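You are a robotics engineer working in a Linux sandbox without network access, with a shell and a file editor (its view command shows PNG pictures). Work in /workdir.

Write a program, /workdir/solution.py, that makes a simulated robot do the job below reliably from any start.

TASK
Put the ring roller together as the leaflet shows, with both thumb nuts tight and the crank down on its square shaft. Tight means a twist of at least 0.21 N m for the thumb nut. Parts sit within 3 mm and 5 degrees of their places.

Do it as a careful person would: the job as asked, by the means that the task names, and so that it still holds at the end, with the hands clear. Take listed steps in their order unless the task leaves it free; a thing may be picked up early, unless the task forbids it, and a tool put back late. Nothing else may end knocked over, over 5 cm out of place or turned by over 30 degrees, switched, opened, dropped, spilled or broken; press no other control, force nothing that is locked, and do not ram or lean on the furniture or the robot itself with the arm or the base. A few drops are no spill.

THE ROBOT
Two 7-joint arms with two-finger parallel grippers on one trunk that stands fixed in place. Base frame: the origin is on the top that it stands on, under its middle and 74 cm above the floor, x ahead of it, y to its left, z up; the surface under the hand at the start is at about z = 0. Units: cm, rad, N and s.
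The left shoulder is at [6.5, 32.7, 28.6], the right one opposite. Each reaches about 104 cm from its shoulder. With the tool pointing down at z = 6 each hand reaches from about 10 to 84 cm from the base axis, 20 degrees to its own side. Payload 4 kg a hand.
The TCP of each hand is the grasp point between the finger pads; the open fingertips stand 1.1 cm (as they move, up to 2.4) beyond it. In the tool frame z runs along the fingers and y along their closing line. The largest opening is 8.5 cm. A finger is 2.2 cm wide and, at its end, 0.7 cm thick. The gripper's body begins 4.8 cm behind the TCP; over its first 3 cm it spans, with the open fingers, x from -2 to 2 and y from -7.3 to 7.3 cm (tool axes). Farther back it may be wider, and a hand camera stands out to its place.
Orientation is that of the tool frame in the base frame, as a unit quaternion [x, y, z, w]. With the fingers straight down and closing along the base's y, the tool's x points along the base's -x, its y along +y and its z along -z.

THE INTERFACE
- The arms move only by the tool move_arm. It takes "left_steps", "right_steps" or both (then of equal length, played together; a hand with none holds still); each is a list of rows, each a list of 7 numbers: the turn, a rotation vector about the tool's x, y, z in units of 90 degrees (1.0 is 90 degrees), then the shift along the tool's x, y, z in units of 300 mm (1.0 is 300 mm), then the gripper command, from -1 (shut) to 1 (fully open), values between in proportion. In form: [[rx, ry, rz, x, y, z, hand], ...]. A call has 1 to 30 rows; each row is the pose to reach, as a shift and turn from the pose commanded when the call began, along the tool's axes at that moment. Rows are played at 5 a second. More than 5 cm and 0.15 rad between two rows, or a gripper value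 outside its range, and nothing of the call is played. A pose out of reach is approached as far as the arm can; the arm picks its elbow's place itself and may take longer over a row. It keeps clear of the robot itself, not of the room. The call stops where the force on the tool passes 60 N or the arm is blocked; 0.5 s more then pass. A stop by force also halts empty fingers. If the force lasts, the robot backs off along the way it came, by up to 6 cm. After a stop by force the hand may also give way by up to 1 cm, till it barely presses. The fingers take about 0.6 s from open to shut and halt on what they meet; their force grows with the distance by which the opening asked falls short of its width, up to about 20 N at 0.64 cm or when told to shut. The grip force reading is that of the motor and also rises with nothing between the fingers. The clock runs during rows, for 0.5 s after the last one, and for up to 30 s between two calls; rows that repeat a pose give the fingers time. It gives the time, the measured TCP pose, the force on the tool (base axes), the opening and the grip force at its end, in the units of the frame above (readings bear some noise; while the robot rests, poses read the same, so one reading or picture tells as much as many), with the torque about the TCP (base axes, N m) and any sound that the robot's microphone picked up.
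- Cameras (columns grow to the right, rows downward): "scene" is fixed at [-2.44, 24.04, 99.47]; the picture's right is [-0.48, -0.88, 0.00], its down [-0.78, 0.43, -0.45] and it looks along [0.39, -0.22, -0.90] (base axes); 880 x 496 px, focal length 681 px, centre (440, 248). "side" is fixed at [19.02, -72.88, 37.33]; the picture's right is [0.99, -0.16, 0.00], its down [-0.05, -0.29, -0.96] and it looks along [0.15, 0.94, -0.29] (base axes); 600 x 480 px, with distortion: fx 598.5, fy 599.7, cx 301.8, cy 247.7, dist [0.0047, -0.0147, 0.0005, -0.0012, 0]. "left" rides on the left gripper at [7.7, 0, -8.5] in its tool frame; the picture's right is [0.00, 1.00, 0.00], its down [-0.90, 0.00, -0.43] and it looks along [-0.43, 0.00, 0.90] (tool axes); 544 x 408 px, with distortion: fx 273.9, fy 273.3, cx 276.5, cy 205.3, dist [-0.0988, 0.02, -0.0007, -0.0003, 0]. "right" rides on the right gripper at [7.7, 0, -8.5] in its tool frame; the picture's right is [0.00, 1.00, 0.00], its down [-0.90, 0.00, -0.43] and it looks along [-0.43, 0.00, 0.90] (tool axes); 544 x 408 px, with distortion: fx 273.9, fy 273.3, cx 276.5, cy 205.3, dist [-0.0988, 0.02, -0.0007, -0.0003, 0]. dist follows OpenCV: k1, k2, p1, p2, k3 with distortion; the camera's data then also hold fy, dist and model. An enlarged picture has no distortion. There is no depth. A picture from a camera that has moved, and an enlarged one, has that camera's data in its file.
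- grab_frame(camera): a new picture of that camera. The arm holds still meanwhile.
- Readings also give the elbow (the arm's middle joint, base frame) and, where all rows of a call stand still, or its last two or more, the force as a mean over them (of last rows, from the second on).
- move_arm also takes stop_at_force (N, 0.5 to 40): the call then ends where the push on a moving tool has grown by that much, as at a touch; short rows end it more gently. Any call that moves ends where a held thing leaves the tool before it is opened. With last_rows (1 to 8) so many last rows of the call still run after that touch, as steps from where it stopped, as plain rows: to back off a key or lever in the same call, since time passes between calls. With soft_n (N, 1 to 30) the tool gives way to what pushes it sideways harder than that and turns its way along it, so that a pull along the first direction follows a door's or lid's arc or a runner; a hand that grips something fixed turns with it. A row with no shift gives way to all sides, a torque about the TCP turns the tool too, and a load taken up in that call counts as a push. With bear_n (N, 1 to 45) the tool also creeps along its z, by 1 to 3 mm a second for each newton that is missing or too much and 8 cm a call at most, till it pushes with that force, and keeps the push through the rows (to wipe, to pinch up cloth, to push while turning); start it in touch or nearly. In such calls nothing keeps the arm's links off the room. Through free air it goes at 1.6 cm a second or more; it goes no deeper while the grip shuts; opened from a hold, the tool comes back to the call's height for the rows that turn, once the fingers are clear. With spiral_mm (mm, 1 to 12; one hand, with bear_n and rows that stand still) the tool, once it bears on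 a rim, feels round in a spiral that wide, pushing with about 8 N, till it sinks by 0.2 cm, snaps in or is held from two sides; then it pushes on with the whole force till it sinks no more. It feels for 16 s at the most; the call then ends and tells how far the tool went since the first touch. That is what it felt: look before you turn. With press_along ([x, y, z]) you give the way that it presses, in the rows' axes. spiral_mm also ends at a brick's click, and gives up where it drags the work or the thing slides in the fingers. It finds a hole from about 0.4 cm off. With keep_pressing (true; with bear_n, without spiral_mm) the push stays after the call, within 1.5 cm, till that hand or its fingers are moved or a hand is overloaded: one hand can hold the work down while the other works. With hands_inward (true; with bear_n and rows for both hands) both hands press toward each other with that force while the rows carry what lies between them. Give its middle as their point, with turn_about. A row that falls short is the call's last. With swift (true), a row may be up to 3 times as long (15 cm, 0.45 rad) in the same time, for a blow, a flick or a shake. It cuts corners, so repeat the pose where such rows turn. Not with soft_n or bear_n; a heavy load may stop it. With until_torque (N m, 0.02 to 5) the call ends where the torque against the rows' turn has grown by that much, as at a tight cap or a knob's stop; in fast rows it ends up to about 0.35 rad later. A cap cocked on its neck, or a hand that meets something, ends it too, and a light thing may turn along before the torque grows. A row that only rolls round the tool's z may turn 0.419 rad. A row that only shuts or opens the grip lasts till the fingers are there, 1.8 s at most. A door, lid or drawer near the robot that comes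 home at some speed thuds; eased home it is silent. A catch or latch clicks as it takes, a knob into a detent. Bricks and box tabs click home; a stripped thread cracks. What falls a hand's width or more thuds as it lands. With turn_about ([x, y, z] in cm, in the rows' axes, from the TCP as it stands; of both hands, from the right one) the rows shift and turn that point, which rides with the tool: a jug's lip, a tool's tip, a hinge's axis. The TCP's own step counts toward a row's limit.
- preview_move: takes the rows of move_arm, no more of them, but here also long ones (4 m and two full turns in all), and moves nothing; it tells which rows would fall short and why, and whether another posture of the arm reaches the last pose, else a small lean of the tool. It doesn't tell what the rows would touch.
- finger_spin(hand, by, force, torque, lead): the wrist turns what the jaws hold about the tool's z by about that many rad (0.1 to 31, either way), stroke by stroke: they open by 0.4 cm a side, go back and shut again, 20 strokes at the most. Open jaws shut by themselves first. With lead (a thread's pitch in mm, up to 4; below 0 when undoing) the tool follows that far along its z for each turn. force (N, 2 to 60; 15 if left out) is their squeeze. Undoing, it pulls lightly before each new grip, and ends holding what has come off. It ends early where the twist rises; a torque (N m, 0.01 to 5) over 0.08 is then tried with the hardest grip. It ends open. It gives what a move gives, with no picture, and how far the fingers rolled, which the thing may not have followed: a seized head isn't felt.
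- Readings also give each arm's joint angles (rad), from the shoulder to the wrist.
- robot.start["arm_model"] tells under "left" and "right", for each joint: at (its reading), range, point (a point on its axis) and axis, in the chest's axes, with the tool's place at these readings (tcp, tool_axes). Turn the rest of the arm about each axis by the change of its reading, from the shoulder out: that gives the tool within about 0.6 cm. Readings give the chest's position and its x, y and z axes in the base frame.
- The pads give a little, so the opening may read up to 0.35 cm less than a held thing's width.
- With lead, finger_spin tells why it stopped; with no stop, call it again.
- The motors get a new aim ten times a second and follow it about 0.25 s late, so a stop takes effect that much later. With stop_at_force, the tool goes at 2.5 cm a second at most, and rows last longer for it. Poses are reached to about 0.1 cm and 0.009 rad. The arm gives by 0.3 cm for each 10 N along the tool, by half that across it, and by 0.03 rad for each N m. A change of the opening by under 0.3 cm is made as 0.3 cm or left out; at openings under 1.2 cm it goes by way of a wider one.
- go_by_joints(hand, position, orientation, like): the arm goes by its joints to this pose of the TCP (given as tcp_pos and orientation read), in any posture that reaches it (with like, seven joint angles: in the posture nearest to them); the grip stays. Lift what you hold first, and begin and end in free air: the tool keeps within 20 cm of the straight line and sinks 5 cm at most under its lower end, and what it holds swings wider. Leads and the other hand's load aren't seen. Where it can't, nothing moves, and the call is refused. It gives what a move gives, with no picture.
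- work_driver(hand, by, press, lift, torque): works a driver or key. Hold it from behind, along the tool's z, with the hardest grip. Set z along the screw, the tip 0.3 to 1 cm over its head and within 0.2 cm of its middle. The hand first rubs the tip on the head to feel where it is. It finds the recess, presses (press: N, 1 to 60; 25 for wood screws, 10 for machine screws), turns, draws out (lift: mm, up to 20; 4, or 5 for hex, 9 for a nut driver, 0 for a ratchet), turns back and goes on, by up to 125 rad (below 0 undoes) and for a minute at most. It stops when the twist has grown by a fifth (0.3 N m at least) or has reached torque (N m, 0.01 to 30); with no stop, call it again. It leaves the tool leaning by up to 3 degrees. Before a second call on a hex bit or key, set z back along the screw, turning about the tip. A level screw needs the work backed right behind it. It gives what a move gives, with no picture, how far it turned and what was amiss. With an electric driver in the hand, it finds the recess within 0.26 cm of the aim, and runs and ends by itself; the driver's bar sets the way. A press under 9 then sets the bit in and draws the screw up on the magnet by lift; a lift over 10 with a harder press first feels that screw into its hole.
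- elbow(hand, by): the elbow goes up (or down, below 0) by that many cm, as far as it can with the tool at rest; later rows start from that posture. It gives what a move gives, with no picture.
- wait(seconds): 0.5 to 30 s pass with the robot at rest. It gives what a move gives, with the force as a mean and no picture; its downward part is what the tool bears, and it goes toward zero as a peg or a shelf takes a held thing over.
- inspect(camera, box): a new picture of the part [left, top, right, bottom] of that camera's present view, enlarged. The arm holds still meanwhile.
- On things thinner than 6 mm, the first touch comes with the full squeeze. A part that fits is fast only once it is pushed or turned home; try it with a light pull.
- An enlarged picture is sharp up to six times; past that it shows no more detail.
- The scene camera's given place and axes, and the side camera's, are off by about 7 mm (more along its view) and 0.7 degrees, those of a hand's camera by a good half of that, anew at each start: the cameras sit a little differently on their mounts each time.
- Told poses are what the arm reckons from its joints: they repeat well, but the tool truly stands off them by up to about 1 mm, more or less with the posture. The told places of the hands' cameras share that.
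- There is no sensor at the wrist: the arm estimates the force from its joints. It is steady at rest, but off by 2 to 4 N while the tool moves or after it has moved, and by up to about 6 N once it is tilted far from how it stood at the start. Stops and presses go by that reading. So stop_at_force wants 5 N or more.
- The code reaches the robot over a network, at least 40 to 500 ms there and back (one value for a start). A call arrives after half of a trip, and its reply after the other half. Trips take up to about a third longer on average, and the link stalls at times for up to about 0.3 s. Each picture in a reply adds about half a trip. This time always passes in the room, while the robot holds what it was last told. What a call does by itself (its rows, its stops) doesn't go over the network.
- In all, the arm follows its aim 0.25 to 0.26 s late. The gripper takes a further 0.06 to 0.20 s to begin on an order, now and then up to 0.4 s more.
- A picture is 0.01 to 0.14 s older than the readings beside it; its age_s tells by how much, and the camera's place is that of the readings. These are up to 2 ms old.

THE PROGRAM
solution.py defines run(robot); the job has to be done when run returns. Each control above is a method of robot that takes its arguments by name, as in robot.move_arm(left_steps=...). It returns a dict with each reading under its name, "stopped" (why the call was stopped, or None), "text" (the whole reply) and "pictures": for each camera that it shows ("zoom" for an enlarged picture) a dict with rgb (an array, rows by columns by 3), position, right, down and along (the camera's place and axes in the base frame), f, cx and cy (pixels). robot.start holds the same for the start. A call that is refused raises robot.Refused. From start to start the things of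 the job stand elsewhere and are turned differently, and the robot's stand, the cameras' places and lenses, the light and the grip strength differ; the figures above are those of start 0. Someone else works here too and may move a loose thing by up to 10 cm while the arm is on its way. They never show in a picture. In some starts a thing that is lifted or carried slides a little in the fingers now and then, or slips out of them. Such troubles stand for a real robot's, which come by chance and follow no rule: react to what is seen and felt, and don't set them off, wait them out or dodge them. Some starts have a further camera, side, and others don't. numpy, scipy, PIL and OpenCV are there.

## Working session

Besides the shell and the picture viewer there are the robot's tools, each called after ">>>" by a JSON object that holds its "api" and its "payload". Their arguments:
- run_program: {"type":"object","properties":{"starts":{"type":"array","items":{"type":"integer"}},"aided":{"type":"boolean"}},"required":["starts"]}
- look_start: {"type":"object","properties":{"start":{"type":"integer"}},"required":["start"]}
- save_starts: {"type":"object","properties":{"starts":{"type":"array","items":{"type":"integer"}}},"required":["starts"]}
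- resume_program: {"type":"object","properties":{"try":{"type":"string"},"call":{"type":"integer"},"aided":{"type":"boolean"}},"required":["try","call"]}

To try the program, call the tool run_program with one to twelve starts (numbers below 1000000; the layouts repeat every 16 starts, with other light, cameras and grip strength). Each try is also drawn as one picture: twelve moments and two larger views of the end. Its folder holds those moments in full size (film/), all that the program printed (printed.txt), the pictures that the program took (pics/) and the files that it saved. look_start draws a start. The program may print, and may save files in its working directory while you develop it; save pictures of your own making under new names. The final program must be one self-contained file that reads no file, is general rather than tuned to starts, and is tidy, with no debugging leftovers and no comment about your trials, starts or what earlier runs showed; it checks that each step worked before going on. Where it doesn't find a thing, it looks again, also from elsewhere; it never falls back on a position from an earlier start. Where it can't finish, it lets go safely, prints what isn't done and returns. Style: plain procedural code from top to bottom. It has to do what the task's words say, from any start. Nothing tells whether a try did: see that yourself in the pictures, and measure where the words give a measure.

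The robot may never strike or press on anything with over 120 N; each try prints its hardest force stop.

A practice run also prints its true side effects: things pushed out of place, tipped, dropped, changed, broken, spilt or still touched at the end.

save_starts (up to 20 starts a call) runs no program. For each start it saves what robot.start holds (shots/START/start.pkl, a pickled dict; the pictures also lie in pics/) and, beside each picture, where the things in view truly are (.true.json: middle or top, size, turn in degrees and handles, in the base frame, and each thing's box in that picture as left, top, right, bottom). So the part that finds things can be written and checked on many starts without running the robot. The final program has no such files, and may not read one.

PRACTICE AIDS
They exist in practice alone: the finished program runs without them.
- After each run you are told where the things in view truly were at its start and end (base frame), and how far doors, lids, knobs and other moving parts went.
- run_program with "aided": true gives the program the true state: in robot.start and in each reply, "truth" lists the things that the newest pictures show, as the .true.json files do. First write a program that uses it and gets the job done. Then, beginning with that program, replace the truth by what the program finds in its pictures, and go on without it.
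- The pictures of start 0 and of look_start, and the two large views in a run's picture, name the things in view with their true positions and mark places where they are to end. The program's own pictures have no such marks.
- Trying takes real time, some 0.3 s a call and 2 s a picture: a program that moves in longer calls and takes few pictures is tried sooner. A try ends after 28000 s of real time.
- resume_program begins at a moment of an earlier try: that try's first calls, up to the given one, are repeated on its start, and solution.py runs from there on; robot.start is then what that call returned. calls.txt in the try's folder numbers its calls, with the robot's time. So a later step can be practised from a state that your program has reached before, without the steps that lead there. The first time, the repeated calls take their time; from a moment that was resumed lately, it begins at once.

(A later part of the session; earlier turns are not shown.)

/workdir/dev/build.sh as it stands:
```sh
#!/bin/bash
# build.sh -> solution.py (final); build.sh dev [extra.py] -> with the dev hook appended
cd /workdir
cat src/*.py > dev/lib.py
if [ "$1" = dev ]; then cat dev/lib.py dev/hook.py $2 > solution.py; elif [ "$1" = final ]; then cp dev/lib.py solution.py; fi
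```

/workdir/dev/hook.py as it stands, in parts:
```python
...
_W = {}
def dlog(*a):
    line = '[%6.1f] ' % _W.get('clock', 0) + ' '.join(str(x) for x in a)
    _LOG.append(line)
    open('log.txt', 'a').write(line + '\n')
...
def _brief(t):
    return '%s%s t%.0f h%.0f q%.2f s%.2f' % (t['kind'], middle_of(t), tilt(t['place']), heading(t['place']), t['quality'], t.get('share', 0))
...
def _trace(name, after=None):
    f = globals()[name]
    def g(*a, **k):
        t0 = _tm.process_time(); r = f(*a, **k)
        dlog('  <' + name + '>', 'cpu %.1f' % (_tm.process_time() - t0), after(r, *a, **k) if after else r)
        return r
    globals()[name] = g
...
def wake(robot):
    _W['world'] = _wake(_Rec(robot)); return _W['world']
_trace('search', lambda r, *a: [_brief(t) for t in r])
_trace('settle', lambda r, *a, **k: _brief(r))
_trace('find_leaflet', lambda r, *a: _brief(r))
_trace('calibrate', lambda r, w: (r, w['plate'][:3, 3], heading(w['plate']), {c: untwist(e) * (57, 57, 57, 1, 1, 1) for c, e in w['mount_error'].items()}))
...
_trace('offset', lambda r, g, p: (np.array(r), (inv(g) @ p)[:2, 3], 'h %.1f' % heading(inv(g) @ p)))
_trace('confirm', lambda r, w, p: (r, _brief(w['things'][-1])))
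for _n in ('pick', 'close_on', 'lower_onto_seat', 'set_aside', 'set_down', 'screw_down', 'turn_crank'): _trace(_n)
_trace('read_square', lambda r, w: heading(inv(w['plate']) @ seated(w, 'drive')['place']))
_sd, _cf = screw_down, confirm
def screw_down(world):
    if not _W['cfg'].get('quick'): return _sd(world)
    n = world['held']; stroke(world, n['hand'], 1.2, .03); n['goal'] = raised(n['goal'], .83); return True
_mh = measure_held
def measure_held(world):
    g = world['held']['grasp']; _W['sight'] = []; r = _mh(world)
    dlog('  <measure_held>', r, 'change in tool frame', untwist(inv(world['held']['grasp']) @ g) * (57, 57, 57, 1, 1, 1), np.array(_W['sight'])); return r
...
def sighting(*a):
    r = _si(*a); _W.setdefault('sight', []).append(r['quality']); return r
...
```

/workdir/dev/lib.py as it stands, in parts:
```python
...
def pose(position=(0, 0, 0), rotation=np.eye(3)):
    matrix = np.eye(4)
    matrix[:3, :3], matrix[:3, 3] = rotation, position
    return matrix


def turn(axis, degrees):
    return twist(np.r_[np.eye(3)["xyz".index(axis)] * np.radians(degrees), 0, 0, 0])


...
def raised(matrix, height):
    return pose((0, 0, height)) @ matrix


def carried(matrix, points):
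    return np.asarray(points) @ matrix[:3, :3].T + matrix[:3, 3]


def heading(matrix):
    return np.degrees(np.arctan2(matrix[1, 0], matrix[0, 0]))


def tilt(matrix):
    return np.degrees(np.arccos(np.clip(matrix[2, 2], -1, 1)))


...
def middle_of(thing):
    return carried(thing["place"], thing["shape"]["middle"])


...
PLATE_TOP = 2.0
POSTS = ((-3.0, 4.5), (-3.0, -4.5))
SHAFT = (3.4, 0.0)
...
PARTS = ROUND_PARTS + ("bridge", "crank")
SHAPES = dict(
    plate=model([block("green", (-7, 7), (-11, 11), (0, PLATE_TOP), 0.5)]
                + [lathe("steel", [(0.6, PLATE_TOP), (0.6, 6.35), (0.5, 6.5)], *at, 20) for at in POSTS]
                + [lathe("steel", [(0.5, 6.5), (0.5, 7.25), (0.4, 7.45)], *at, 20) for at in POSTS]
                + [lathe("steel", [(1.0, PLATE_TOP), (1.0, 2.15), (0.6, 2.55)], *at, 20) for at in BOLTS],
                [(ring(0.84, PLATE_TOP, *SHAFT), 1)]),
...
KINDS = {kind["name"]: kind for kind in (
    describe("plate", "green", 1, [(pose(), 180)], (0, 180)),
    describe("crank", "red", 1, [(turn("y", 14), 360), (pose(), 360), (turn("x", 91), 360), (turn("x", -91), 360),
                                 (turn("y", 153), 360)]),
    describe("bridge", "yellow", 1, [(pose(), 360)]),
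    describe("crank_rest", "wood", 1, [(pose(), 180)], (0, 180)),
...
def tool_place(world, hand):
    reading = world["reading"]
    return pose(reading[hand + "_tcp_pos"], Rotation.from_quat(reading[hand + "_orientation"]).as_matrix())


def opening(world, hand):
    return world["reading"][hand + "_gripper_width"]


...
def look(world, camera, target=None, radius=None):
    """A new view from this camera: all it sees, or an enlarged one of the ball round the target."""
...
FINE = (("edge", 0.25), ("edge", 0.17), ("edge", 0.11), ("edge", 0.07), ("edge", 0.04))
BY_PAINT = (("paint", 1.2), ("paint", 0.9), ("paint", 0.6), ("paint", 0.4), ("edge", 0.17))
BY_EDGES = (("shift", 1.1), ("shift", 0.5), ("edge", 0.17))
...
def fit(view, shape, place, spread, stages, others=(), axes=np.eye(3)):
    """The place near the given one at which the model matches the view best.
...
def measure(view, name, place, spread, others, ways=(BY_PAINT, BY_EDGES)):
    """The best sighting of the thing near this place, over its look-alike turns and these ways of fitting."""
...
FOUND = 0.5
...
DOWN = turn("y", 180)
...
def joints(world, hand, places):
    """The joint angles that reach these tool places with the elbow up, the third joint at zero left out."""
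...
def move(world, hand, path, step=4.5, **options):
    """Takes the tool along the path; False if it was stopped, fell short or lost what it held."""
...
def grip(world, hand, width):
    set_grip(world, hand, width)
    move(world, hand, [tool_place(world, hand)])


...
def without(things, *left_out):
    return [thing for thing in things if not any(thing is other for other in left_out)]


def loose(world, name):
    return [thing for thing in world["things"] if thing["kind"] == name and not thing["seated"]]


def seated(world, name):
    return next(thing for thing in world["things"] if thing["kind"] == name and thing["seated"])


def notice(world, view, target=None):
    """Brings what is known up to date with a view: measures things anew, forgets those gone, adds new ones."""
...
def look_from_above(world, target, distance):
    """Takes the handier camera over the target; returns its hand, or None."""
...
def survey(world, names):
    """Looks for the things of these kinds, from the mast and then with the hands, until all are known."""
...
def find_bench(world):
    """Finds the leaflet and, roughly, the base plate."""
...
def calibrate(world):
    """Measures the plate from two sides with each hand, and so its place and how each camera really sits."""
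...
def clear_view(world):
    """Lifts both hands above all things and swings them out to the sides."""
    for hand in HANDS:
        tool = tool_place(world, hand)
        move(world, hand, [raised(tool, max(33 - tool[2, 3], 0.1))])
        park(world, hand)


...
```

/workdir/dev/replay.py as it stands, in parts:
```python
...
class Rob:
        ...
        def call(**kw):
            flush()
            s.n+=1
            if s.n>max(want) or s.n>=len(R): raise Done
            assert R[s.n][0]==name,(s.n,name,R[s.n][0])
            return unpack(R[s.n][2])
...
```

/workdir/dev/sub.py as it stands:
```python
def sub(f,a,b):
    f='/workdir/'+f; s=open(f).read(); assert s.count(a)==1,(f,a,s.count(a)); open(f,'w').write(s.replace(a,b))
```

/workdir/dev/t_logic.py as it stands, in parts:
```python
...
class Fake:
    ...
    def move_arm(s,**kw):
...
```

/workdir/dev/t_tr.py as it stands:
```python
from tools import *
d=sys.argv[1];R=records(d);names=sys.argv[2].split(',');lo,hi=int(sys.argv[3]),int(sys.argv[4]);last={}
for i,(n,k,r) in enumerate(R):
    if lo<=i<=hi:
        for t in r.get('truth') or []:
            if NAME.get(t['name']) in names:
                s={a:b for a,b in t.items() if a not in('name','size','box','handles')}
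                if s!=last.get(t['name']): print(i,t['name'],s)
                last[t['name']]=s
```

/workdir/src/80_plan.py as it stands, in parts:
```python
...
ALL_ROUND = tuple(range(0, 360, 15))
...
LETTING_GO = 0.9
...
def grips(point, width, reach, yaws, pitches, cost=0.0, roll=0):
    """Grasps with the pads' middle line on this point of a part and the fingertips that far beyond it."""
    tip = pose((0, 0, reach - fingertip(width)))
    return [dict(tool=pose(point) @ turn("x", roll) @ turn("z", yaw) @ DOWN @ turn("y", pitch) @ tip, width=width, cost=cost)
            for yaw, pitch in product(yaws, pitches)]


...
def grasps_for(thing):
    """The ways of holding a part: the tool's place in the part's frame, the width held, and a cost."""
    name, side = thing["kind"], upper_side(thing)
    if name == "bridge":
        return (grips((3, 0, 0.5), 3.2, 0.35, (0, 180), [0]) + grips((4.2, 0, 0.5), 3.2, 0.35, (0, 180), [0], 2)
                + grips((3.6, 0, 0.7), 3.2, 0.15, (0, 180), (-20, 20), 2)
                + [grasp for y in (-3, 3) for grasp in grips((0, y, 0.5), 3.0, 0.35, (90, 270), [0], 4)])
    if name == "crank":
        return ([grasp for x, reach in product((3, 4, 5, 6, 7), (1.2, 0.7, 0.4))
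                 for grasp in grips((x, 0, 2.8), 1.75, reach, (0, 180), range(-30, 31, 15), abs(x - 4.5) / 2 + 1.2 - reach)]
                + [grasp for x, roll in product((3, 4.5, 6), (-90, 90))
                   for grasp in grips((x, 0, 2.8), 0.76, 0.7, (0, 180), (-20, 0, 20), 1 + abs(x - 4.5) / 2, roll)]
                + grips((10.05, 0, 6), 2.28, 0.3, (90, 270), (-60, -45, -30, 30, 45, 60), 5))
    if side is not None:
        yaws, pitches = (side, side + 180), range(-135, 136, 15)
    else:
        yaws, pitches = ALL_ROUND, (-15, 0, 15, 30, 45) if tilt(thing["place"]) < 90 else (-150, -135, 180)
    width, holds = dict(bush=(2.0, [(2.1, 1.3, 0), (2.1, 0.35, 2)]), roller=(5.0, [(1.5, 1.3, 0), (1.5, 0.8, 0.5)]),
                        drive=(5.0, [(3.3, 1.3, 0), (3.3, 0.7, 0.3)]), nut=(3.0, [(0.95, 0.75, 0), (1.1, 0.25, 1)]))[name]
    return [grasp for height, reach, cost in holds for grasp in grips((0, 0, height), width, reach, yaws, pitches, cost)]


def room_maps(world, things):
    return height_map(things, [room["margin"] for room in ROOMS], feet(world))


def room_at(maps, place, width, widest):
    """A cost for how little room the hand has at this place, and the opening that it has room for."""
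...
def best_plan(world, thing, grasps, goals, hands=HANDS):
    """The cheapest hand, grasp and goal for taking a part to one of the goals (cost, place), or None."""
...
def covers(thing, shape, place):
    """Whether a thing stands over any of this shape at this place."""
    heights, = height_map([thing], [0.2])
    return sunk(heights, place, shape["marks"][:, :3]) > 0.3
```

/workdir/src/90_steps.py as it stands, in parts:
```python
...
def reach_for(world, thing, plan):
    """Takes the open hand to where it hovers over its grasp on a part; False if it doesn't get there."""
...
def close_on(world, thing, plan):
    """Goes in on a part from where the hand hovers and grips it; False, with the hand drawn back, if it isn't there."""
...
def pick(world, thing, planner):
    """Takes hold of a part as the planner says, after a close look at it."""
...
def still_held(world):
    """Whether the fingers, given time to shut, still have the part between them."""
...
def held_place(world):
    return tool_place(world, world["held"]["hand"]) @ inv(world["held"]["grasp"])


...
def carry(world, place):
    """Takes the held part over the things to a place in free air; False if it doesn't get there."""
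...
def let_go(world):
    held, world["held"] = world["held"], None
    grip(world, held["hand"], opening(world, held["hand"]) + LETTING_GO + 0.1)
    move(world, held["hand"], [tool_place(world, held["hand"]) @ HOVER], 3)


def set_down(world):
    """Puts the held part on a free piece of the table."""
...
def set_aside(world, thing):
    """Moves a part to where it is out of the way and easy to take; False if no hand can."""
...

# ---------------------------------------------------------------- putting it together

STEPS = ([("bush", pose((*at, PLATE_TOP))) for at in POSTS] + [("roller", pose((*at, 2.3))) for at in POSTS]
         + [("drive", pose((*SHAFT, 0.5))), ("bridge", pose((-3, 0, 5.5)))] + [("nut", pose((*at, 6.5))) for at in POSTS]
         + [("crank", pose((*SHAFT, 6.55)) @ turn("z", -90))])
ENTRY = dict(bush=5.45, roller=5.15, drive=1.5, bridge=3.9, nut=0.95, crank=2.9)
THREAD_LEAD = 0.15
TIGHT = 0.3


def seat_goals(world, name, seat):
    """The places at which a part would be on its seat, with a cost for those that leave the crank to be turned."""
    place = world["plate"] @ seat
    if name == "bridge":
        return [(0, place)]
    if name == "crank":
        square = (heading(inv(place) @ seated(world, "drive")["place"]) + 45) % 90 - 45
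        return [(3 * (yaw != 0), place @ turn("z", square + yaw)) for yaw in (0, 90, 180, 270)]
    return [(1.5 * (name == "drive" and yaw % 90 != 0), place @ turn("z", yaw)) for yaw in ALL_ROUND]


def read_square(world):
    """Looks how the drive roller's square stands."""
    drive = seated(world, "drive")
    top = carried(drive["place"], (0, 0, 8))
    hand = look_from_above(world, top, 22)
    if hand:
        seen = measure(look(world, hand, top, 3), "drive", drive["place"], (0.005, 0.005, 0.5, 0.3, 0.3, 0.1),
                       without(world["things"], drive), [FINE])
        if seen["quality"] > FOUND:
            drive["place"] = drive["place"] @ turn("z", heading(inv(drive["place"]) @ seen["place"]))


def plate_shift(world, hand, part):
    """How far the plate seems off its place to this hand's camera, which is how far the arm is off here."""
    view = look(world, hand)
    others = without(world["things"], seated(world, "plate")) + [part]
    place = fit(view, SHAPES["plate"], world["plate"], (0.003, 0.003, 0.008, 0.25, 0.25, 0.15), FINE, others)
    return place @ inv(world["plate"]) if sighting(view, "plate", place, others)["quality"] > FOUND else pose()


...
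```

```bash
cd /workdir && python - <<'EOF'
import sys,re;sys.path.insert(0,'dev')
from sub import sub
F='src/90_steps.py';s=open(F).read()
head=s[:s.index('# ---------------------------------------------------------------- putting it together')]
new='''# ---------------------------------------------------------------- putting it together

STEPS = ([("bush", pose((*at, PLATE_TOP))) for at in POSTS] + [("roller", pose((*at, 2.3))) for at in POSTS]
         + [("drive", pose((*SHAFT, 0.5))), ("bridge", pose((-3, 0, 5.5)))] + [("nut", pose((*at, 6.5))) for at in POSTS]
         + [("crank", pose((*SHAFT, 6.55)) @ turn("z", -90))])
ENTRY = dict(bush=5.45, roller=5.15, drive=1.5, bridge=3.9, nut=0.95, crank=2.9)
CRANK_SAG = pose((0, 0, 0.5)) @ turn("y", 3.5) @ pose((0, 0, -0.5))
THREAD_LEAD = 0.15
STROKE = 3.8
TORQUES = (0.33, 0.33, 0.3, 0.27, 0.25)


def seat_goals(world, name, seat):
    """The places at which a part would be on its seat, with a cost for those that leave the crank to be turned."""
    place = world["plate"] @ seat
    if name == "bridge":
        return [(0, place)]
    if name == "crank":
        square = (heading(inv(place) @ seated(world, "drive")["place"]) + 45) % 90 - 45
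        return [(3 * (yaw != 0), place @ turn("z", square + yaw)) for yaw in (0, 90, 180, 270)]
    return [(1.5 * (name == "drive" and yaw % 90 != 0), place @ turn("z", yaw)) for yaw in ALL_ROUND]


def read_square(world, crank):
    """Finds out how the drive roller's square stands: from the crank if that is on it, else by a look."""
    drive = seated(world, "drive")
    seen, top = crank, carried(drive["place"], (0, 0, 8))
    if offset(drive["place"], crank["place"])[0] > 1:
        hand = look_from_above(world, top, 22) or "scene"
        seen = measure(look(world, hand, top, 3), "drive", drive["place"], (0.005, 0.005, 0.5, 0.3, 0.3, 0.1),
                       without(world["things"], drive), [FINE])
    if seen["quality"] > FOUND:
        drive["place"] = drive["place"] @ turn("z", heading(inv(drive["place"]) @ seen["place"]))


def plate_shift(world, hand, part):
    """How far the plate seems off its place to this hand's camera, which is how far the arm is off here."""
    view = look(world, hand)
    others = without(world["things"], seated(world, "plate"), part) + [part]
    place = fit(view, SHAPES["plate"], world["plate"], (0.0003, 0.0003, 0.001, 0.1, 0.1, 0.01), FINE, others)
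    return place @ inv(world["plate"]) if sighting(view, "plate", place, others)["quality"] > FOUND else pose()


def offset(goal, place):
    """How far a part is beside its goal, how far above it, and by how many degrees it leans."""
    error = inv(goal) @ place
    return norm(error[:2, 3]), error[2, 3], tilt(error)


def lower_onto_seat(world):
    """Lines the held part up over its seat and lowers it till it is down, or a nut till it is on its stud."""
    held = world["held"]
    hand, name = held["hand"], held["kind"]
    entry, rest = ENTRY[name], ENTRY[name] * (name == "nut")
    for _ in range(3):
        if not carry(world, raised(held["goal"], entry + 2)) or not measure_held(world):
            return False
        goal = held["seat"] = plate_shift(world, hand, held) @ held["goal"]
        tool = goal @ held["grasp"]
        if room_at(room_maps(world, world["things"]), raised(tool, rest + 0.1), held["width"], LETTING_GO)[1] is None:
            return False
        move(world, hand, [raised(tool, entry + 0.4)], stop_at_force=10)
        move(world, hand, [raised(tool, rest - 0.1)], stop_at_force=10)
        for feeling in (False, True):
            if feeling:
                now = tool_place(world, hand)
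                move(world, hand, [now], bear_n=15, spiral_mm=3, press_along=(-now[2, :3]).tolist())
            if not still_held(world):
                return False
            measure_held(world)
            beside, above, lean = offset(goal, held["place"])
            if beside < 0.3 and above < rest + 0.22 and lean < 4:
                return True
            if beside > 0.4 or lean > 6 or name in ("nut", "crank"):
                break
        move(world, hand, [raised(tool_place(world, hand), max(entry + 1.5 - above, 1))], 2)
    return False


def stroke(world, hand, angle, advance=0.0):
    """Rolls the tool about its own axis by this many rad while it advances that far along it."""
    shares = np.linspace(0, 1, int(abs(angle) / 0.41) + 2)[1:]
    rows = [[0, 0, share * angle / (np.pi / 2), 0, 0, share * advance / 30, world["grip"][hand]] for share in shares]
    world["reading"] = world["robot"].move_arm(**{hand + "_steps": rows})


def wind_wrist(world, hand, roll):
    stroke(world, hand, roll - joints(world, hand, tool_place(world, hand))[0, 5])


def run_down(world):
    """Turns the nut that was just set on its stud most of the way down, in long strokes; False if it is gone."""
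    nut = world["held"]
    hand, wide = nut["hand"], nut["width"] + LETTING_GO
    grip(world, hand, wide)
    upright = turn("z", heading(tool_place(world, hand) @ DOWN)) @ DOWN
    move(world, hand, [pose(carried(nut["seat"], (0, 0, ENTRY["nut"] + 2.45))) @ upright])
    for _ in range(9):
        wind_wrist(world, hand, -STROKE / 2)
        grip(world, hand, 0)
        if abs(opening(world, hand) - nut["width"]) > 0.4:
            return False
        stroke(world, hand, STROKE, STROKE * THREAD_LEAD / (2 * np.pi))
        grip(world, hand, wide)
    wind_wrist(world, hand, -0.5)
    return True


def tighten(world):
    """Turns the nut between the fingers till it is tight, asking for less twist each time that they only slip."""
    for torque in TORQUES:
        world["reading"] = world["robot"].finger_spin(hand=world["held"]["hand"], by=8, lead=10 * THREAD_LEAD, torque=torque)
        if "rose to the torque" in (world["reading"]["stopped"] or ""):
            return True
    return False


def confirm(world, part):
    """Looks, if need be from two places, whether a part that was let go sits at its goal; notes it as seated or loose."""
    hand, name, shape, others = part["hand"], part["kind"], part["shape"], world["things"]
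    sag = CRANK_SAG if name == "crank" else pose()
    part["place"], world["things"] = part["goal"], others + [part]
    for again in (False, True):
        if again:
            hand = look_from_above(world, middle_of(part), 28) or hand
        goal = plate_shift(world, hand, part) @ part["goal"]
        view = look(world, hand, middle_of(part), shape["radius"] + 1)
        seen = measure(view, name, goal @ sag, (0.02, 0.02, 0.3, 0.1, 0.1, 0.6), others, (FINE, BY_EDGES, BY_PAINT))
        beside, above, lean = offset(goal, seen["place"] @ inv(sag))
        if seen["quality"] > FOUND and beside < 0.3 and above < 0.28 and lean < 4:
            part.update(seen, place=part["goal"] @ turn("z", heading(inv(goal) @ seen["place"])), seated=True)
            return True
    part.update(seen)
    if seen["quality"] < 0.6:
        notice(world, view, part)
    return False


def fit_part(world, name, seat):
    """Finds a part of this kind, frees it, and puts it on the seat; False if that can't be done."""
    def planner(thing):
        grasps = [grasp for grasp in grasps_for(thing) if name != "nut" or grasp["tool"][2, 2] < -0.999]
        return best_plan(world, thing, grasps, seat_goals(world, name, seat))

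    goal = world["plate"] @ seat
    for _ in range(12):
        survey(world, [name])
        if not loose(world, name):
            return False
        thing = max(loose(world, name), key=lambda thing: thing["quality"] + covers(thing, thing["shape"], goal))
        if name == "crank":
            read_square(world, thing)
        others = sorted((other for kind in PARTS for other in without(loose(world, kind), thing)),
                        key=lambda other: norm(middle_of(other) - middle_of(thing)))
        in_the_way = [other for other in others if covers(other, thing["shape"], goal)
                      or middle_of(other)[2] > middle_of(thing)[2] and covers(other, thing["shape"], thing["place"])]
        if in_the_way or not planner(thing):
            if not any(set_aside(world, other) for other in in_the_way or [thing] + others[:2]):
                return False
        elif pick(world, thing, planner):
            part = world["held"]
            threaded = name == "nut" and offset(goal, part["place"])[0] < 0.3
            if not (threaded or lower_onto_seat(world)):
                set_down(world)
                continue
            tight = name != "nut" or (threaded or run_down(world)) and tighten(world)
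            let_go(world)
            if confirm(world, part):
                world["undone"] += [] if tight else ["tighten a nut"]
                return True
    return False


def turn_crank(world):
    """Swings the seated crank round to where the leaflet shows it; False if that can't be done."""
    def angle_left():
        return heading(inv(seated(world, "crank")["place"]) @ world["plate"] @ STEPS[-1][1])

    for attempt in range(6):
        crank, angle = seated(world, "crank"), np.clip(angle_left(), -90, 90)
        arc = [crank["place"] @ turn("z", degrees) for degrees in np.linspace(0, angle, 13)]
        plan = best_plan(world, crank, [grasp for grasp in grasps_for(crank) if grasp["tool"][2, 2] < -0.8], [(0, arc[-1])])
        if not plan or abs(angle) < 1.5 + 0.5 * attempt:
            break
        if reach_for(world, crank, plan) and close_on(world, crank, plan):
            part = world["held"]
            move(world, plan["hand"], [place @ plan["grasp"] for place in arc], stop_at_force=15)
            part["goal"] = crank["place"] @ turn("z", heading(inv(crank["place"]) @ held_place(world)))
            let_go(world)
            if not confirm(world, part) and not fit_part(world, *STEPS[-1]):
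                world["undone"].insert(0, "fit a crank")
                return False
    return abs(angle_left()) < 5


def assemble(world):
    """Does the job step by step, and strikes each step off the list of what is undone."""
    clear_view(world)
    if not (find_bench(world) and calibrate(world)):
        return
    world["undone"].pop(0)
    survey(world, KINDS)
    for name, seat in STEPS:
        if not fit_part(world, name, seat):
            return
        world["undone"].pop(0)
    if turn_crank(world):
        world["undone"].pop(0)


def run(robot):
    world = wake(robot)
    world["undone"] = ["find the base plate"] + ["fit a " + name for name, _ in STEPS] + ["turn the crank as shown"]
    for stage in (assemble, set_down, park_both):
        try:
            stage(world)
        except robot.Refused as refusal:
            print("The robot refused a call:", refusal)
    print("Not done: " + ", ".join(world["undone"]) if world["undone"] else "The ring roller is put together.")
'''
open(F,'w').write(head+new)
sub('src/80_plan.py','''        return ([grasp for x, reach in product((3, 4, 5, 6, 7), (1.2, 0.7, 0.4))
                 for grasp in grips((x, 0, 2.8), 1.75, reach, (0, 180), range(-30, 31, 15), abs(x - 4.5) / 2 + 1.2 - reach)]
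''','''        return ([grasp for x, reach, yaw in product((3, 4, 5, 6, 7), (1.2, 0.7, 0.4), (0, 180))
                 for grasp in grips((x, 0, 2.8), 1.75, reach, [yaw], range(-30, 31, 15), abs(x - 4.5) / 2 + 1.2 - reach + yaw / 120)]
''')
H='dev/hook.py'
sub(H,"'screw_down', 'turn_crank')","'run_down', 'tighten', 'turn_crank')")
sub(H,"_trace('read_square', lambda r, w:","_trace('read_square', lambda r, w, c:")
sub(H,'''_sd, _cf = screw_down, confirm
def screw_down(world):
    if not _W['cfg'].get('quick'): return _sd(world)
    n = world['held']; stroke(world, n['hand'], 1.2, .03); n['goal'] = raised(n['goal'], .83); return True
''','''_rd, _ti = run_down, tighten
def run_down(world):
    if not _W['cfg'].get('quick'): return _rd(world)
    n = world['held']; stroke(world, n['hand'], 1.2, .03); n['goal'] = raised(n['goal'], .83); return True
def tighten(world):
    return bool(_W['cfg'].get('quick')) or _ti(world)
''')
sub(H,"_trace('confirm', lambda r, w, p: (r, _brief(w['things'][-1])))","_trace('confirm', lambda r, w, p: (r, _brief(p)))")
sub(H,"_trace('settle', lambda r, *a, **k: _brief(r))\n","""_se = settle
def settle(*a):
    r = _se(*a)
    if r['quality'] > .4 and r['share'] > .3 or _sys._getframe(1).f_code.co_name == 'notice': dlog('  <settle>', _sys._getframe(1).f_code.co_name, _brief(r))
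    return r
""")
EOF
dev/build.sh lib && cat dev/t_logic.py && cd dev && timeout 550 python t_logic.py 2>&1 | cut -c1-260 | tail -40
```

```text
from tools import *
W=pickle.load(open('/workdir/dev/worlds.pkl','rb'))
class Fake:
    def __init__(s,w): s.w=w;s.rows=0;s.bad=[]
    def move_arm(s,**kw):
        w=s.w;h='left' if 'left_steps' in kw else 'right';rows=np.array(kw[h+'_steps']);T=tool_place(w,h);prev=np.eye(4);P=[]
        assert len(rows)<=30
        for r in rows:
            D=twist(r[:6]*np.repeat([np.pi/2,30],3));e=untwist(inv(prev)@D);assert norm(e[:3])<.15 and norm(e[3:])<5,e;prev=D;P.append(T@D)
        J=joints(w,h,P);lim=np.array([2.9,2.1,2.52,3,2.03,3.0])
        if (np.abs(J)>lim).any() or J[:,2].min()<.05: s.bad.append('LIMIT%s'%np.round(J[(np.abs(J)/lim).max(1).argmax()],2))
        s.rows+=len(rows)+2.5;T=P[-1];wd=(rows[-1,6]+1)*4.25
        if wd<.01: wd=s.width
        return dict(w['reading'],**{h+'_tcp_pos':T[:3,3],h+'_orientation':Rotation.from_matrix(T[:3,:3]).as_quat(),h+'_gripper_width':wd},stopped=None)
lib.survey=lambda *a:None;lib.look=lambda *a:None;lib.notice=lambda *a:None;lib.plate_shift=lambda *a:np.eye(4);lib.screw_down=lambda *a:True;lib.read_square=lambda *a:None
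def mh(w):
    h=w['held'];h['place']=tool_place(w,h['hand'])@inv(h['grasp']);return True
lib.measure_held=mh
def cf(w,p): w['things'].append(dict(p,place=p['goal'],seated=True));return True
lib.confirm=cf
co=lib.close_on
def close(w,t,p):
    w['robot'].width=p['width'];aside=norm(p['goal'][:2,3]-w['plate'][:2,3])>7
    J=joints(w,p['hand'],[t['place']@p['grasp'],p['goal']@p['grasp']])
    out.append('%s%s/%s c%.1f t%.0f/%.0f o%.1f%s%s'%(t['kind'],'' if p['cost']<4.5 else np.round(middle_of(t)[:2]).astype(int),p['hand'][0],p['cost'],tilt(t['place']@p['grasp']@DOWN),tilt(p['goal']@p['grasp']@DOWN),p['opening']-p['width'],' w%.1f'%p['width'] if t['kind']=='crank' else '',
       ' ASIDE%s t%.0f'%(np.round(p['goal'][:2,3]).astype(int),tilt(p['goal'])) if aside else ' yaw%.0f'%heading(inv(w['plate'])@p['goal']) if t['kind'] in('crank','drive') else ''))
    return co(w,t,p)
lib.close_on=close
for s in map(int,sys.argv[1:] or range(16)):
    w=fat(W[s]);w['robot']=Fake(w);out=[];t0=time.process_time()
    for name,seat in STEPS:
        if not lib.fit_part(w,name,seat): out.append('FAILED '+name);break
    else: out.append('turn %s'%lib.turn_crank(w))
    print(s,'cpu %.0f rows %.0f'%(time.process_time()-t0,w['robot'].rows),' | '.join(out),w['robot'].bad)
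Traceback (most recent call last):
  File "/workdir/dev/t_logic.py", line 32, in <module>
    if not lib.fit_part(w,name,seat): out.append('FAILED '+name);break
           ~~~~~~~~~~~~^^^^^^^^^^^^^
  File "/workdir/dev/lib.py", line 1518, in fit_part
    world["undone"] += [] if tight else ["tighten a nut"]
    ~~~~~^^^^^^^^^^
KeyError: 'undone'
```

```bash
cd /workdir/dev && sed -i "s/lib.screw_down=lambda \*a:True/lib.run_down=lib.tighten=lambda *a:True/; s/w\['robot'\]=Fake(w);/w['robot']=Fake(w);w['undone']=[];/" t_logic.py && timeout 570 python t_logic.py 2>&1 | sed 's/\(bush\|roller\|nut\|bridge\|drive\)\/[lr] c[0-3]\.[0-9] t[0-9/]* o[0-9.]*\( yaw[-0-9]*\)\? | //g' | cut -c1-420 | tail -40
```

```text
0 cpu 9 rows 657 drive[18 -2]/r c16.5 t15/75 o0.9 ASIDE[16  6] t0 | crank[ 42 -18]/r c8.1 t30/30 o2.0 w2.3 yaw-90 | turn True []
1 cpu 5 rows 503 crank/l c4.3 t20/15 o2.0 w1.8 yaw-90 | turn True []
2 cpu 5 rows 524 bush/r c4.0 t15/15 o2.0 | crank/r c1.7 t6/15 o2.0 w1.8 yaw-90 | turn True []
3 cpu 7 rows 644 crank/l c2.7 t3/15 o2.0 w1.8 yaw-90 | turn True []
4 cpu 7 rows 510 crank/l c2.6 t3/15 o2.0 w1.8 yaw-90 | turn True []
5 cpu 8 rows 565 roller[11 45]/r c6.4 t30/30 o0.9 | nut[27 42]/l c4.7 t15/15 o2.0 ASIDE[20  4] t0 | crank[35 23]/l c9.0 t29/30 o2.0 w2.3 yaw-90 | turn True []
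6 cpu 8 rows 750 nut/r c3.1 t15/15 o2.0 ASIDE[24 24] t0 | crank[ 42 -11]/l c16.2 t1/90 o0.9 w0.8 yaw-0 | crank/r c2.4 t0/0 o2.0 w1.8 yaw-90 | turn True []
7 cpu 7 rows 724 drive[ 28 -42]/r c9.2 t45/45 o2.0 yaw135 | crank/l c1.2 t13/0 o2.0 w1.8 yaw-135 | crank/r c1.6 t0/0 o2.0 w1.8 yaw-90 | turn True []
8 cpu 6 rows 616 crank[39 -6]/r c8.6 t33/30 o2.0 w2.3 yaw-90 | turn True []
9 cpu 6 rows 610 crank/l c1.8 t1/15 o2.0 w1.8 yaw-90 | turn True []
10 cpu 7 rows 604 nut/r c3.0 t15/15 o2.0 ASIDE[14 14] t0 | crank/r c1.5 t2/15 o2.0 w1.8 yaw-90 | turn True []
11 cpu 7 rows 736 bush[12 26]/r c4.7 t15/15 o1.4 | roller[ 9 48]/r c5.4 t30/30 o1.4 | nut/l c3.9 t0/0 o2.0 ASIDE[28 10] t0 | crank/l c3.9 t6/15 o1.4 w1.8 yaw-90 | turn True []
12 cpu 9 rows 740 crank[ 17 -20]/l c6.3 t4/1 o2.0 w1.8 ASIDE[31 17] t14 | nut/r c3.8 t15/15 o2.0 ASIDE[14 14] t0 | crank/l c3.2 t14/0 o2.0 w1.8 yaw-90 | turn True []
13 cpu 8 rows 697 crank[ 42 -15]/l c17.4 t4/90 o0.9 w0.8 yaw-0 | crank/l c2.6 t0/0 o2.0 w1.8 yaw-90 | turn True []
14 cpu 8 rows 712 bush[ 38 -53]/l c7.1 t45/45 o2.0 | nut[ 13 -56]/r c4.5 t15/15 o2.0 ASIDE[ 30 -24] t0 | nut/r c2.1 t0/0 o2.0 ASIDE[ 34 -20] t0 | crank[ 50 -26]/r c7.0 t27/15 o2.0 w1.8 yaw-90 | turn True []
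15 cpu 8 rows 733 drive[ 31 -30]/r c7.9 t45/45 o2.0 yaw150 | crank/r c2.9 t5/1 o2.0 w1.8 ASIDE[ 8 14] t14 | crank/r c1.5 t1/15 o2.0 w1.8 yaw-120 | crank/r c0.5 t0/0 o2.0 w1.8 yaw-90 | turn True []
```

```bash
cd /workdir && echo '{"quick":1}' > dev/cfg.json && dev/build.sh dev
```

```text
(no output)
```

>>> {"api": "run_program", "payload": {"starts": [0,13,5,12], "aided": true}}

```text
start 0: the program ran to its end; ended at 354 s after 170 calls; force stops 0; side effects: none; picture: runs/012_start0/film.png
truly, at the start (base frame, cm): bronze bush middle [38.4, 34.3, 1.8], turned 13.0 degrees; grooved roller middle [18.1, 6.7, 1.5], turned 41.0 degrees; bronze bush middle [38.5, 23.0, 1.8], turned 132.0 degrees; grooved roller middle [26.6, 23.5, 1.5], turned 37.0 degrees; knurled drive roller middle [17.9, -2.4, 2.5], turned 85.0 degrees; bridge plate middle [14.1, -14.9, 0.5], turned 9.0 degrees; crank middle [41.8, -17.6, 5.1], turned -112.0 degrees; thumb nut middle [35.0, 43.5, 0.8], turned -82.0 degrees; thumb nut middle [18.0, 15.1, 0.8], turned 177.0 degrees; crank rest middle [40.2, -14.0, 1.8], turned -58.0 degrees; leaflet middle [60.5, 13.5, 13.3], turned -82.0 degrees; roller rest middle [27.5, -29.0, 1.1], turned -90.0 degrees; grease tin middle [67.0, -36.0, 4.3], turned -102.0 degrees
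truly, at the end (base frame, cm): 
step 0 bush call 28 clock 64.8
step 1 bush call 43 clock 100.1
Not done: fit a bush, fit a roller, fit a roller, fit a drive, fit a bridge, fit a nut, fit a nut, fit a crank, turn the crank as shown
clock 353.5 real 992

start 13: the program ran to its end; ended at 427 s after 233 calls; force stops 0; side effects: none; picture: runs/012_start13/film.png
truly, at the start (base frame, cm): bronze bush middle [19.6, -21.0, 1.8], turned 16.0 degrees; grooved roller middle [39.6, 41.0, 1.5], turned -113.0 degrees; bronze bush middle [27.3, 15.9, 1.8], turned 84.0 degrees; grooved roller middle [19.0, 20.5, 1.5], turned 23.0 degrees; knurled drive roller middle [24.1, -27.5, 4.5], turned -71.0 degrees; bridge plate middle [15.2, -6.3, 0.5], turned -131.0 degrees; crank middle [41.5, -14.7, 1.3], turned 64.0 degrees; thumb nut middle [33.4, 31.4, 0.8], turned 63.0 degrees; thumb nut middle [35.2, 23.3, 0.8], turned 25.0 degrees; crank rest middle [40.5, -27.5, 1.8], turned -90.0 degrees; leaflet middle [57.6, -8.3, 13.3], turned -94.0 degrees; grease tin middle [67.0, -46.0, 4.3], turned -102.0 degrees; roller rest middle [27.5, -39.0, 1.1], turned -90.0 degrees
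truly, at the end (base frame, cm): bronze bush middle [28.2, -8.5, 3.8], turned 19.0 degrees; grooved roller middle [28.2, 0.5, 3.8], turned -127.0 degrees; bronze bush middle [28.2, 0.5, 3.8], turned 100.0 degrees; grooved roller middle [28.2, -8.6, 3.8], turned -20.0 degrees; knurled drive roller middle [34.7, -4.1, 5.0], turned -106.0 degrees; bridge plate middle [31.6, -4.1, 6.0], turned -90.0 degrees; crank middle [39.7, -5.7, 10.7], turned -16.0 degrees; thumb nut middle [28.2, 0.5, 8.1], turned -1.0 degrees; thumb nut middle [28.2, -8.5, 8.1], turned -13.0 degrees; rolled steel ring middle [63.9, 42.9, 2.4], turned -79.0 degrees; rolled steel ring middle [64.0, 43.0, 0.8], turned -90.0 degrees; roller rest middle [27.5, -39.0, 1.1], turned -90.0 degrees
step 0 bush call 29 clock 57.6
step 1 bush call 45 clock 88.7
step 2 roller call 63 clock 120.3
step 3 roller call 78 clock 141.8
step 4 drive call 95 clock 171.5
step 5 bridge call 112 clock 200.6
step 6 nut call 127 clock 220.4
step 7 nut call 153 clock 262.5
step 8 crank call 169 clock 281.5
Not done: fit a crank, turn the crank as shown
clock 426.6 real 1218

start 5: the program ran to its end; ended at 312 s after 189 calls; force stops 0; side effects: none; picture: runs/012_start5/film.png
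truly, at the start (base frame, cm): bronze bush middle [20.7, 9.5, 1.8], turned -74.0 degrees; grooved roller middle [11.5, 44.9, 1.5], turned -75.0 degrees; bronze bush middle [14.7, 20.4, 1.8], turned -138.0 degrees; grooved roller middle [30.1, 33.7, 1.5], turned 14.0 degrees; knurled drive roller middle [40.9, -20.1, 4.5], turned 169.0 degrees; bridge plate middle [17.8, -5.1, 0.5], turned 8.0 degrees; crank middle [35.9, 22.9, 3.8], turned 147.0 degrees; thumb nut middle [27.9, 51.3, 0.8], turned -173.0 degrees; thumb nut middle [26.7, 42.1, 0.8], turned -28.0 degrees; leaflet middle [60.7, 6.0, 13.3], turned -84.0 degrees; crank rest middle [40.5, -7.5, 1.8], turned -90.0 degrees; roller rest middle [27.5, -19.0, 1.1], turned -90.0 degrees
truly, at the end (base frame, cm): bronze bush middle [28.2, 11.6, 3.8], turned -89.0 degrees; grooved roller middle [28.2, 11.6, 3.8], turned -45.0 degrees; bronze bush middle [28.2, 20.5, 3.8], turned -165.0 degrees; grooved roller middle [28.2, 20.4, 3.8], turned 15.0 degrees; knurled drive roller middle [34.6, 16.0, 5.0], turned 180.0 degrees; bridge plate middle [31.6, 16.0, 6.0], turned -90.0 degrees; crank middle [34.6, 10.9, 10.3], turned -90.0 degrees; thumb nut middle [28.2, 20.5, 8.1], turned 58.0 degrees; thumb nut middle [28.2, 11.5, 8.1], turned -175.0 degrees
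step 0 bush call 28 clock 52.8
step 1 bush call 47 clock 90.7
step 2 roller call 62 clock 110.9
step 3 roller call 77 clock 132.6
step 4 drive call 96 clock 158.8
step 5 bridge call 111 clock 180.1
step 6 nut call 126 clock 203.4
step 7 nut call 143 clock 231.5
step 8 crank call 169 clock 267.6
The ring roller is put together.
clock 312.4 real 927

start 12: the program ran to its end; ended at 363 s after 197 calls; force stops 0; side effects: none; picture: runs/012_start12/film.png
truly, at the start (base frame, cm): bronze bush middle [39.4, 16.4, 1.8], turned 14.0 degrees; grooved roller middle [25.5, 21.2, 1.5], turned -100.0 degrees; bronze bush middle [22.1, 29.0, 1.8], turned 159.0 degrees; grooved roller middle [11.0, 4.6, 1.5], turned 118.0 degrees; knurled drive roller middle [35.7, -36.7, 4.5], turned -32.0 degrees; bridge plate middle [20.0, -18.3, 0.5], turned -132.0 degrees; crank middle [16.6, -20.2, 2.9], turned -61.0 degrees; thumb nut middle [9.6, 12.5, 0.8], turned -109.0 degrees; thumb nut middle [3.9, 22.9, 0.8], turned 92.0 degrees; leaflet middle [55.4, 5.5, 13.3], turned -95.0 degrees; crank rest middle [35.5, -22.5, 1.8], turned -90.0 degrees; roller rest middle [22.5, -34.0, 1.1], turned -90.0 degrees; grease tin middle [62.0, -41.0, 4.3], turned -102.0 degrees
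truly, at the end (base frame, cm): bronze bush middle [23.2, -3.4, 3.8], turned 29.0 degrees; grooved roller middle [23.2, -3.4, 3.8], turned -71.0 degrees; bronze bush middle [23.2, 5.5, 3.8], turned -171.0 degrees; grooved roller middle [23.2, 5.5, 3.8], turned 73.0 degrees; knurled drive roller middle [29.6, 0.9, 5.0], turned 0.0 degrees; bridge plate middle [26.5, 0.9, 6.0], turned -91.0 degrees; crank middle [29.7, -4.3, 10.2], turned -90.0 degrees; thumb nut middle [23.2, 5.5, 8.1], turned 166.0 degrees; thumb nut middle [23.2, -3.5, 8.1], turned -69.0 degrees; roller rest middle [22.5, -34.0, 1.1], turned -90.0 degrees
step 0 bush call 27 clock 62.1
step 1 bush call 43 clock 95.0
step 2 roller call 58 clock 118.1
step 3 roller call 73 clock 140.8
step 4 drive call 88 clock 162.5
step 5 bridge call 103 clock 186.1
step 6 nut call 132 clock 248.5
step 7 nut call 150 clock 280.1
step 8 crank call 179 clock 328.1
The ring roller is put together.
clock 363.0 real 1064
```

```bash
cd /workdir && dev/lg 012_start0 'STEP 1' '#75' 210; grep '<settle>' runs/012_start0/log.txt | sed -n 20,60p | cut -c1-100
```

```text
[ 100.1] === STEP 1 bush after call 43
[ 100.1]   <survey> ['bush[38.63 23.13  1.75] t0 h-1 q0.81 s1.00', 'bush[28.3  10.59  3.75] t0 h-89 q0.88 s0.89']
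[ 100.1]   <best_plan> bush left c2.4 open4.0 w2.0 g[ 0.   -0.    3.21] tilt 0/0 goal[28.3   1.59  2.  ] t0 h-45
[ 100.1]   <best_plan> bush left c2.4 open4.0 w2.0 g[ 0.   -0.    3.21] tilt 0/0 goal[28.3   1.59  2.  ] t0 h-45
[ 105.0] #44 mv left 5  p [38.71, 23.06, 10.13] w 3.99 F [-1.3, -0.3, 0.1] Mz 0.22 q [ 2.5 -1.   1.7  2.2  1.1  1.2 -1.1]  
[ 105.0]   <best_plan> bush left c2.2 open4.0 w2.0 g[ 0.   -0.    3.21] tilt 0/0 goal[28.3   1.59  2.  ] t0 h-45
[ 110.6] #46 mv left 2 {'saf': 12} p [38.57, 23.12, 3.24] w 3.99 F [-0.8, -1.0, 1.5] Mz 0.25 q [ 2.6 -1.1  1.8  2.2  1.3  1.1 -1.3]  
[ 112.1] #47 mv left 1  p [38.58, 23.12, 3.24] w 1.99 F [-1.0, -0.9, 1.4] Mz 0.24 q [ 2.6 -1.1  1.8  2.2  1.3  1.1 -1.3]  
[ 112.1]   <close_on> True
[ 112.1]   <pick> True
[ 114.4] #48 mv left 8  p [30.61, 6.24, 11.81] w 1.99 F [-1.2, 2.0, -1.9] Mz 0.25 q [ 3.1 -1.   1.6  2.1  1.1  1.2 -1. ]  left hand out of reach, approached as far as the arm can: row 7 (row 7: joint 1 at its e
[ 115.5] #49 mv left 1  p [30.63, 6.28, 11.81] w 1.99 F [-1.1, 2.0, -1.9] Mz 0.25 q [ 3.1 -1.   1.6  2.1  1.1  1.2 -1. ]  
[ 115.5]   <lower_onto_seat> False
[ 115.5]   <best_plan> bush left c11.6 open8.5 w2.0 g[ 0.   -0.    3.21] tilt 0/0 goal[ 28. -10.   0.] t0 h-90
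[ 116.8] #50 mv left 8  p [30.57, 5.74, 13.43] w 1.99 F [-0.5, -0.1, -2.9] Mz 0.16 q [ 3.1 -1.   1.6  2.1  1.   1.3 -1. ]  left hand out of reach, approached as far as the arm can: row 1 (row 1: joint 1 at its 
[ 117.8] #51 mv left 1  p [30.57, 5.75, 13.4] w 1.99 F [-0.4, -0.2, -2.6] Mz 0.19 q [ 3.1 -1.   1.6  2.1  1.   1.3 -1. ]  
[ 117.8]   <best_plan> bush left c12.4 open8.5 w2.0 g[ 0.   -0.    3.21] tilt 1/0 goal[ 28. -10.   0.] t0 h0
[ 119.0] #52 mv left 6  p [30.57, 5.75, 13.4] w 1.99 F [-0.4, -0.2, -2.5] Mz 0.19 q [ 3.1 -1.   1.6  2.1  1.   1.3 -1. ]  left hand out of reach, approached as far as the arm can: row 1 (row 1: joint 1 at its e
[ 120.2] #53 mv left 1  p [30.57, 5.75, 13.4] w 1.99 F [-0.4, -0.2, -2.6] Mz 0.18 q [ 3.1 -1.   1.6  2.1  1.   1.3 -1. ]  
[ 120.2]   <best_plan> bush left c12.6 open8.5 w2.0 g[ 0.   -0.    3.21] tilt 0/0 goal[ 28. -10.   0.] t0 h-150
[ 121.5] #54 mv left 15  p [30.63, 5.63, 13.47] w 1.99 F [-0.5, 0.2, -2.4] Mz 0.21 q [ 3.1 -0.9  1.6  2.1  1.   1.3 -0.9]  left hand out of reach, approached as far as the arm can: row 1 (row 1: joint 1 at its 
[ 122.5] #55 mv left 1  p [30.62, 5.64, 13.47] w 1.99 F [-0.5, 0.2, -2.3] Mz 0.21 q [ 3.1 -0.9  1.6  2.1  1.   1.3 -0.9]  
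[ 124.0] #56 mv left 1  p [30.62, 5.63, 13.47] w 3.01 F [-0.5, 0.2, -1.6] Mz 0.21 q [ 3.1 -0.9  1.6  2.1  1.   1.3 -0.9]  heard: thud
[ 125.7] #57 mv left 3  p [30.56, 5.71, 20.56] w 3.01 F [-0.3, 0.1, -2.8] Mz 0.07 q [ 3.  -0.8  1.5  1.9  0.9  1.4 -0.8]  
[ 125.7]   <set_down> None
[ 131.1] #59 mv left 18  p [19.94, 63.99, 32.52] w 3.01 F [-1.3, -0.8, 1.3] Mz 0.29 q [ 1.  -0.9  1.1  1.7  0.8  1.8 -1. ]  
[ 135.9] #62 mv right 4  p [22.43, -49.19, 32.3] w 8.5 F [0.0, -0.2, -1.7] Mz -0.06 q [-1.4 -0.2 -0.5  2.  -0.1  1.4 -0.1]  
[ 140.0] #64 mv right 12  p [22.01, -2.17, 32.1] w 8.5 F [1.0, -0.6, 1.3] Mz -0.04 q [-1.1 -0.7 -1.2  1.7 -0.7  1.7 -0.7]  
[ 140.0]   <search> ['bush[35.08 -0.13  4.08] t171 h179 q0.77 s1.00']
[ 140.0]   <survey> ['bush[28.3  10.59  3.75] t0 h-89 q0.88 s0.89', 'bush[35.08 -0.13  4.08] t171 h179 q0.77 s1.00']
[ 140.0]   <best_plan> None
[ 140.0]   <best_plan> None
[ 140.0]   <set_aside> False
[ 140.0]   <best_plan> drive right c13.7 open5.9 w5.0 g[-0.3   0.71  3.51] tilt 15/75 goal[38. 34.  0.] t0 h157
[ 140.0]   <best_plan> drive right c13.7 open5.9 w5.0 g[-0.3   0.71  3.51] tilt 15/75 goal[38. 34.  0.] t0 h157
[ 148.5] #67 mv right 22  p [23.3, -3.63, 14.2] w 5.92 F [1.2, 0.6, -0.3] Mz -0.03 q [-1.2 -0.4 -2.2  2.1 -0.2  0.6  1.5]  
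[ 151.5] #68 mv right 6  p [17.17, -2.17, 10.04] w 5.92 F [0.0, -2.5, -0.6] Mz -0.02 q [-1.2 -0.5 -2.4  2.2 -0.1  0.5  1.9]  
[ 151.5]   <best_plan> drive right c13.3 open5.9 w5.0 g[-0.3   0.71  3.51] tilt 15/75 goal[38. 34.  0.] t0 h157
[ 156.2] #70 mv right 2 {'saf': 12} p [18.82, -2.41, 3.28] w 5.92 F [0.9, 0.0, -0.8] Mz -0.03 q [-1.4 -0.6 -2.6  2.3 -0.2  0.3  2. ]  
[ 158.2] #71 mv right 1  p [18.79, -2.43, 3.31] w 4.87 F [0.9, -1.0, 0.4] Mz -0.05 q [-1.4 -0.6 -2.6  2.3 -0.2  0.3  2. ]  
[ 158.2]   <close_on> True
[ 158.2]   <pick> True
[ 158.2]   <best_plan> drive right c11.2 open8.5 w5.0 g[-0.3   0.71  3.51] tilt 15/75 goal[38. 34.  0.] t0 h157
[ 164.1] #72 mv right 18  p [38.0, 33.2, 6.45] w 4.87 F [1.0, 0.5, -5.9] Mz -0.04 q [-2.  -1.3 -2.6  1.6 -2.5  1.4  2.6]  
[ 164.1]   <measure_held> True change in tool frame [-0.18  0.28 -0.22  0.02 -0.06  0.18] [0.82 0.55 0.82]
[ 167.0] #74 mv right 1 {'saf': 8} p [38.05, 33.13, 3.52] w 4.87 F [0.2, -2.1, -3.0] Mz -0.2 q [-2.  -1.3 -2.6  1.6 -2.5  1.4  2.5]  
[ 168.3] #75 mv right 1  p [38.07, 33.13, 3.56] w 5.84 F [1.6, -1.5, 0.4] Mz -0.05 q [-2.  -1.3 -2.6  1.6 -2.5  1.4  2.5]  
[  64.8]   <settle> explain bush[38.63 23.13  1.75] t0 h-1 q0.81 s1.00
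[  64.8]   <settle> explain nut[35.17 43.82  0.75] t0 h-0 q0.81 s1.00
[  78.6]   <settle> notice bush[38.6  34.4   1.75] t0 h-1 q0.87 s1.00
[ 105.0]   <settle> notice bush[38.6  23.05  1.75] t0 h-2 q0.86 s1.00
[ 125.7]   <settle> notice bush[31.21  5.85 12.01] t0 h-38 q0.21 s1.00
[ 131.1]   <settle> explain nut[35.81 -0.78  2.75] t0 h-1 q0.41 s1.00
[ 131.1]   <settle> explain nut[36.33 -1.1   2.69] t81 h177 q0.49 s0.89
[ 131.1]   <settle> explain nut[36.16 -1.1   3.  ] t80 h144 q0.47 s0.94
[ 140.0]   <settle> explain nut[35.36  0.15  2.75] t0 h0 q0.47 s1.00
[ 140.0]   <settle> explain bush[34.81 -0.38  7.18] t6 h0 q0.43 s1.00
[ 140.0]   <settle> explain bush[35.08 -0.13  4.08] t171 h179 q0.77 s1.00
[ 151.5]   <settle> notice drive[17.88 -2.33  2.5 ] t90 h-95 q0.86 s1.00
[ 170.0]   <settle> notice drive[37.97 34.08  4.45] t0 h153 q0.82 s1.00
[ 170.0]   <settle> explain roller[61.9  61.67  2.07] t15 h1 q0.42 s0.78
[ 181.3]   <settle> notice roller[18.06  6.79  1.5 ] t0 h-1 q0.80 s1.00
[ 196.2]   <settle> notice roller[18.03  7.94  1.5 ] t0 h-1 q0.78 s1.00
[ 200.7]   <settle> notice roller[18.06  7.95  1.5 ] t0 h-2 q0.79 s1.00
[ 213.0]   <settle> notice nut[18.   15.16  0.76] t0 h-1 q0.82 s1.00
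[ 213.0]   <settle> explain roller[16.87  7.84  1.5 ] t0 h4 q0.50 s0.32
[ 213.0]   <settle> explain roller[17.36  8.96  2.49] t90 h-78 q0.48 s0.30
[ 213.0]   <settle> explain roller[18.98  9.1   2.49] t90 h28 q0.53 s0.41
[ 227.1]   <settle> notice nut[18.06 15.99  0.76] t0 h-1 q0.79 s1.00
[ 227.1]   <settle> explain roller[17.99  8.29  1.5 ] t0 h-1 q0.76 s0.48
[ 230.8]   <settle> notice roller[18.    8.29  1.5 ] t0 h-2 q0.79 s1.00
[ 245.1]   <settle> notice roller[17.97  7.98  1.5 ] t0 h1 q0.79 s1.00
[ 248.9]   <settle> notice roller[17.96  7.98  1.5 ] t0 h1 q0.80 s1.00
[ 263.5]   <settle> notice roller[18.01  7.95  1.51] t0 h0 q0.79 s1.00
[ 267.2]   <settle> notice roller[18.    7.98  1.51] t0 h-1 q0.79 s1.00
[ 281.3]   <settle> notice roller[18.02  8.01  1.5 ] t0 h0 q0.79 s1.00
[ 285.0]   <settle> notice roller[18.04  8.02  1.5 ] t0 h0 q0.80 s1.00
[ 299.4]   <settle> notice roller[18.04  7.97  1.5 ] t0 h-0 q0.79 s1.00
[ 303.2]   <settle> notice roller[18.06  7.99  1.5 ] t0 h-0 q0.79 s1.00
[ 317.0]   <settle> notice roller[18.06  7.95  1.5 ] t0 h-0 q0.78 s1.00
[ 320.7]   <settle> notice roller[18.08  7.95  1.5 ] t0 h-0 q0.80 s1.00
[ 334.5]   <settle> notice roller[18.02  8.05  1.5 ] t0 h-0 q0.80 s1.00
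[ 338.3]   <settle> notice roller[18.03  8.05  1.5 ] t0 h-0 q0.80 s1.00
```

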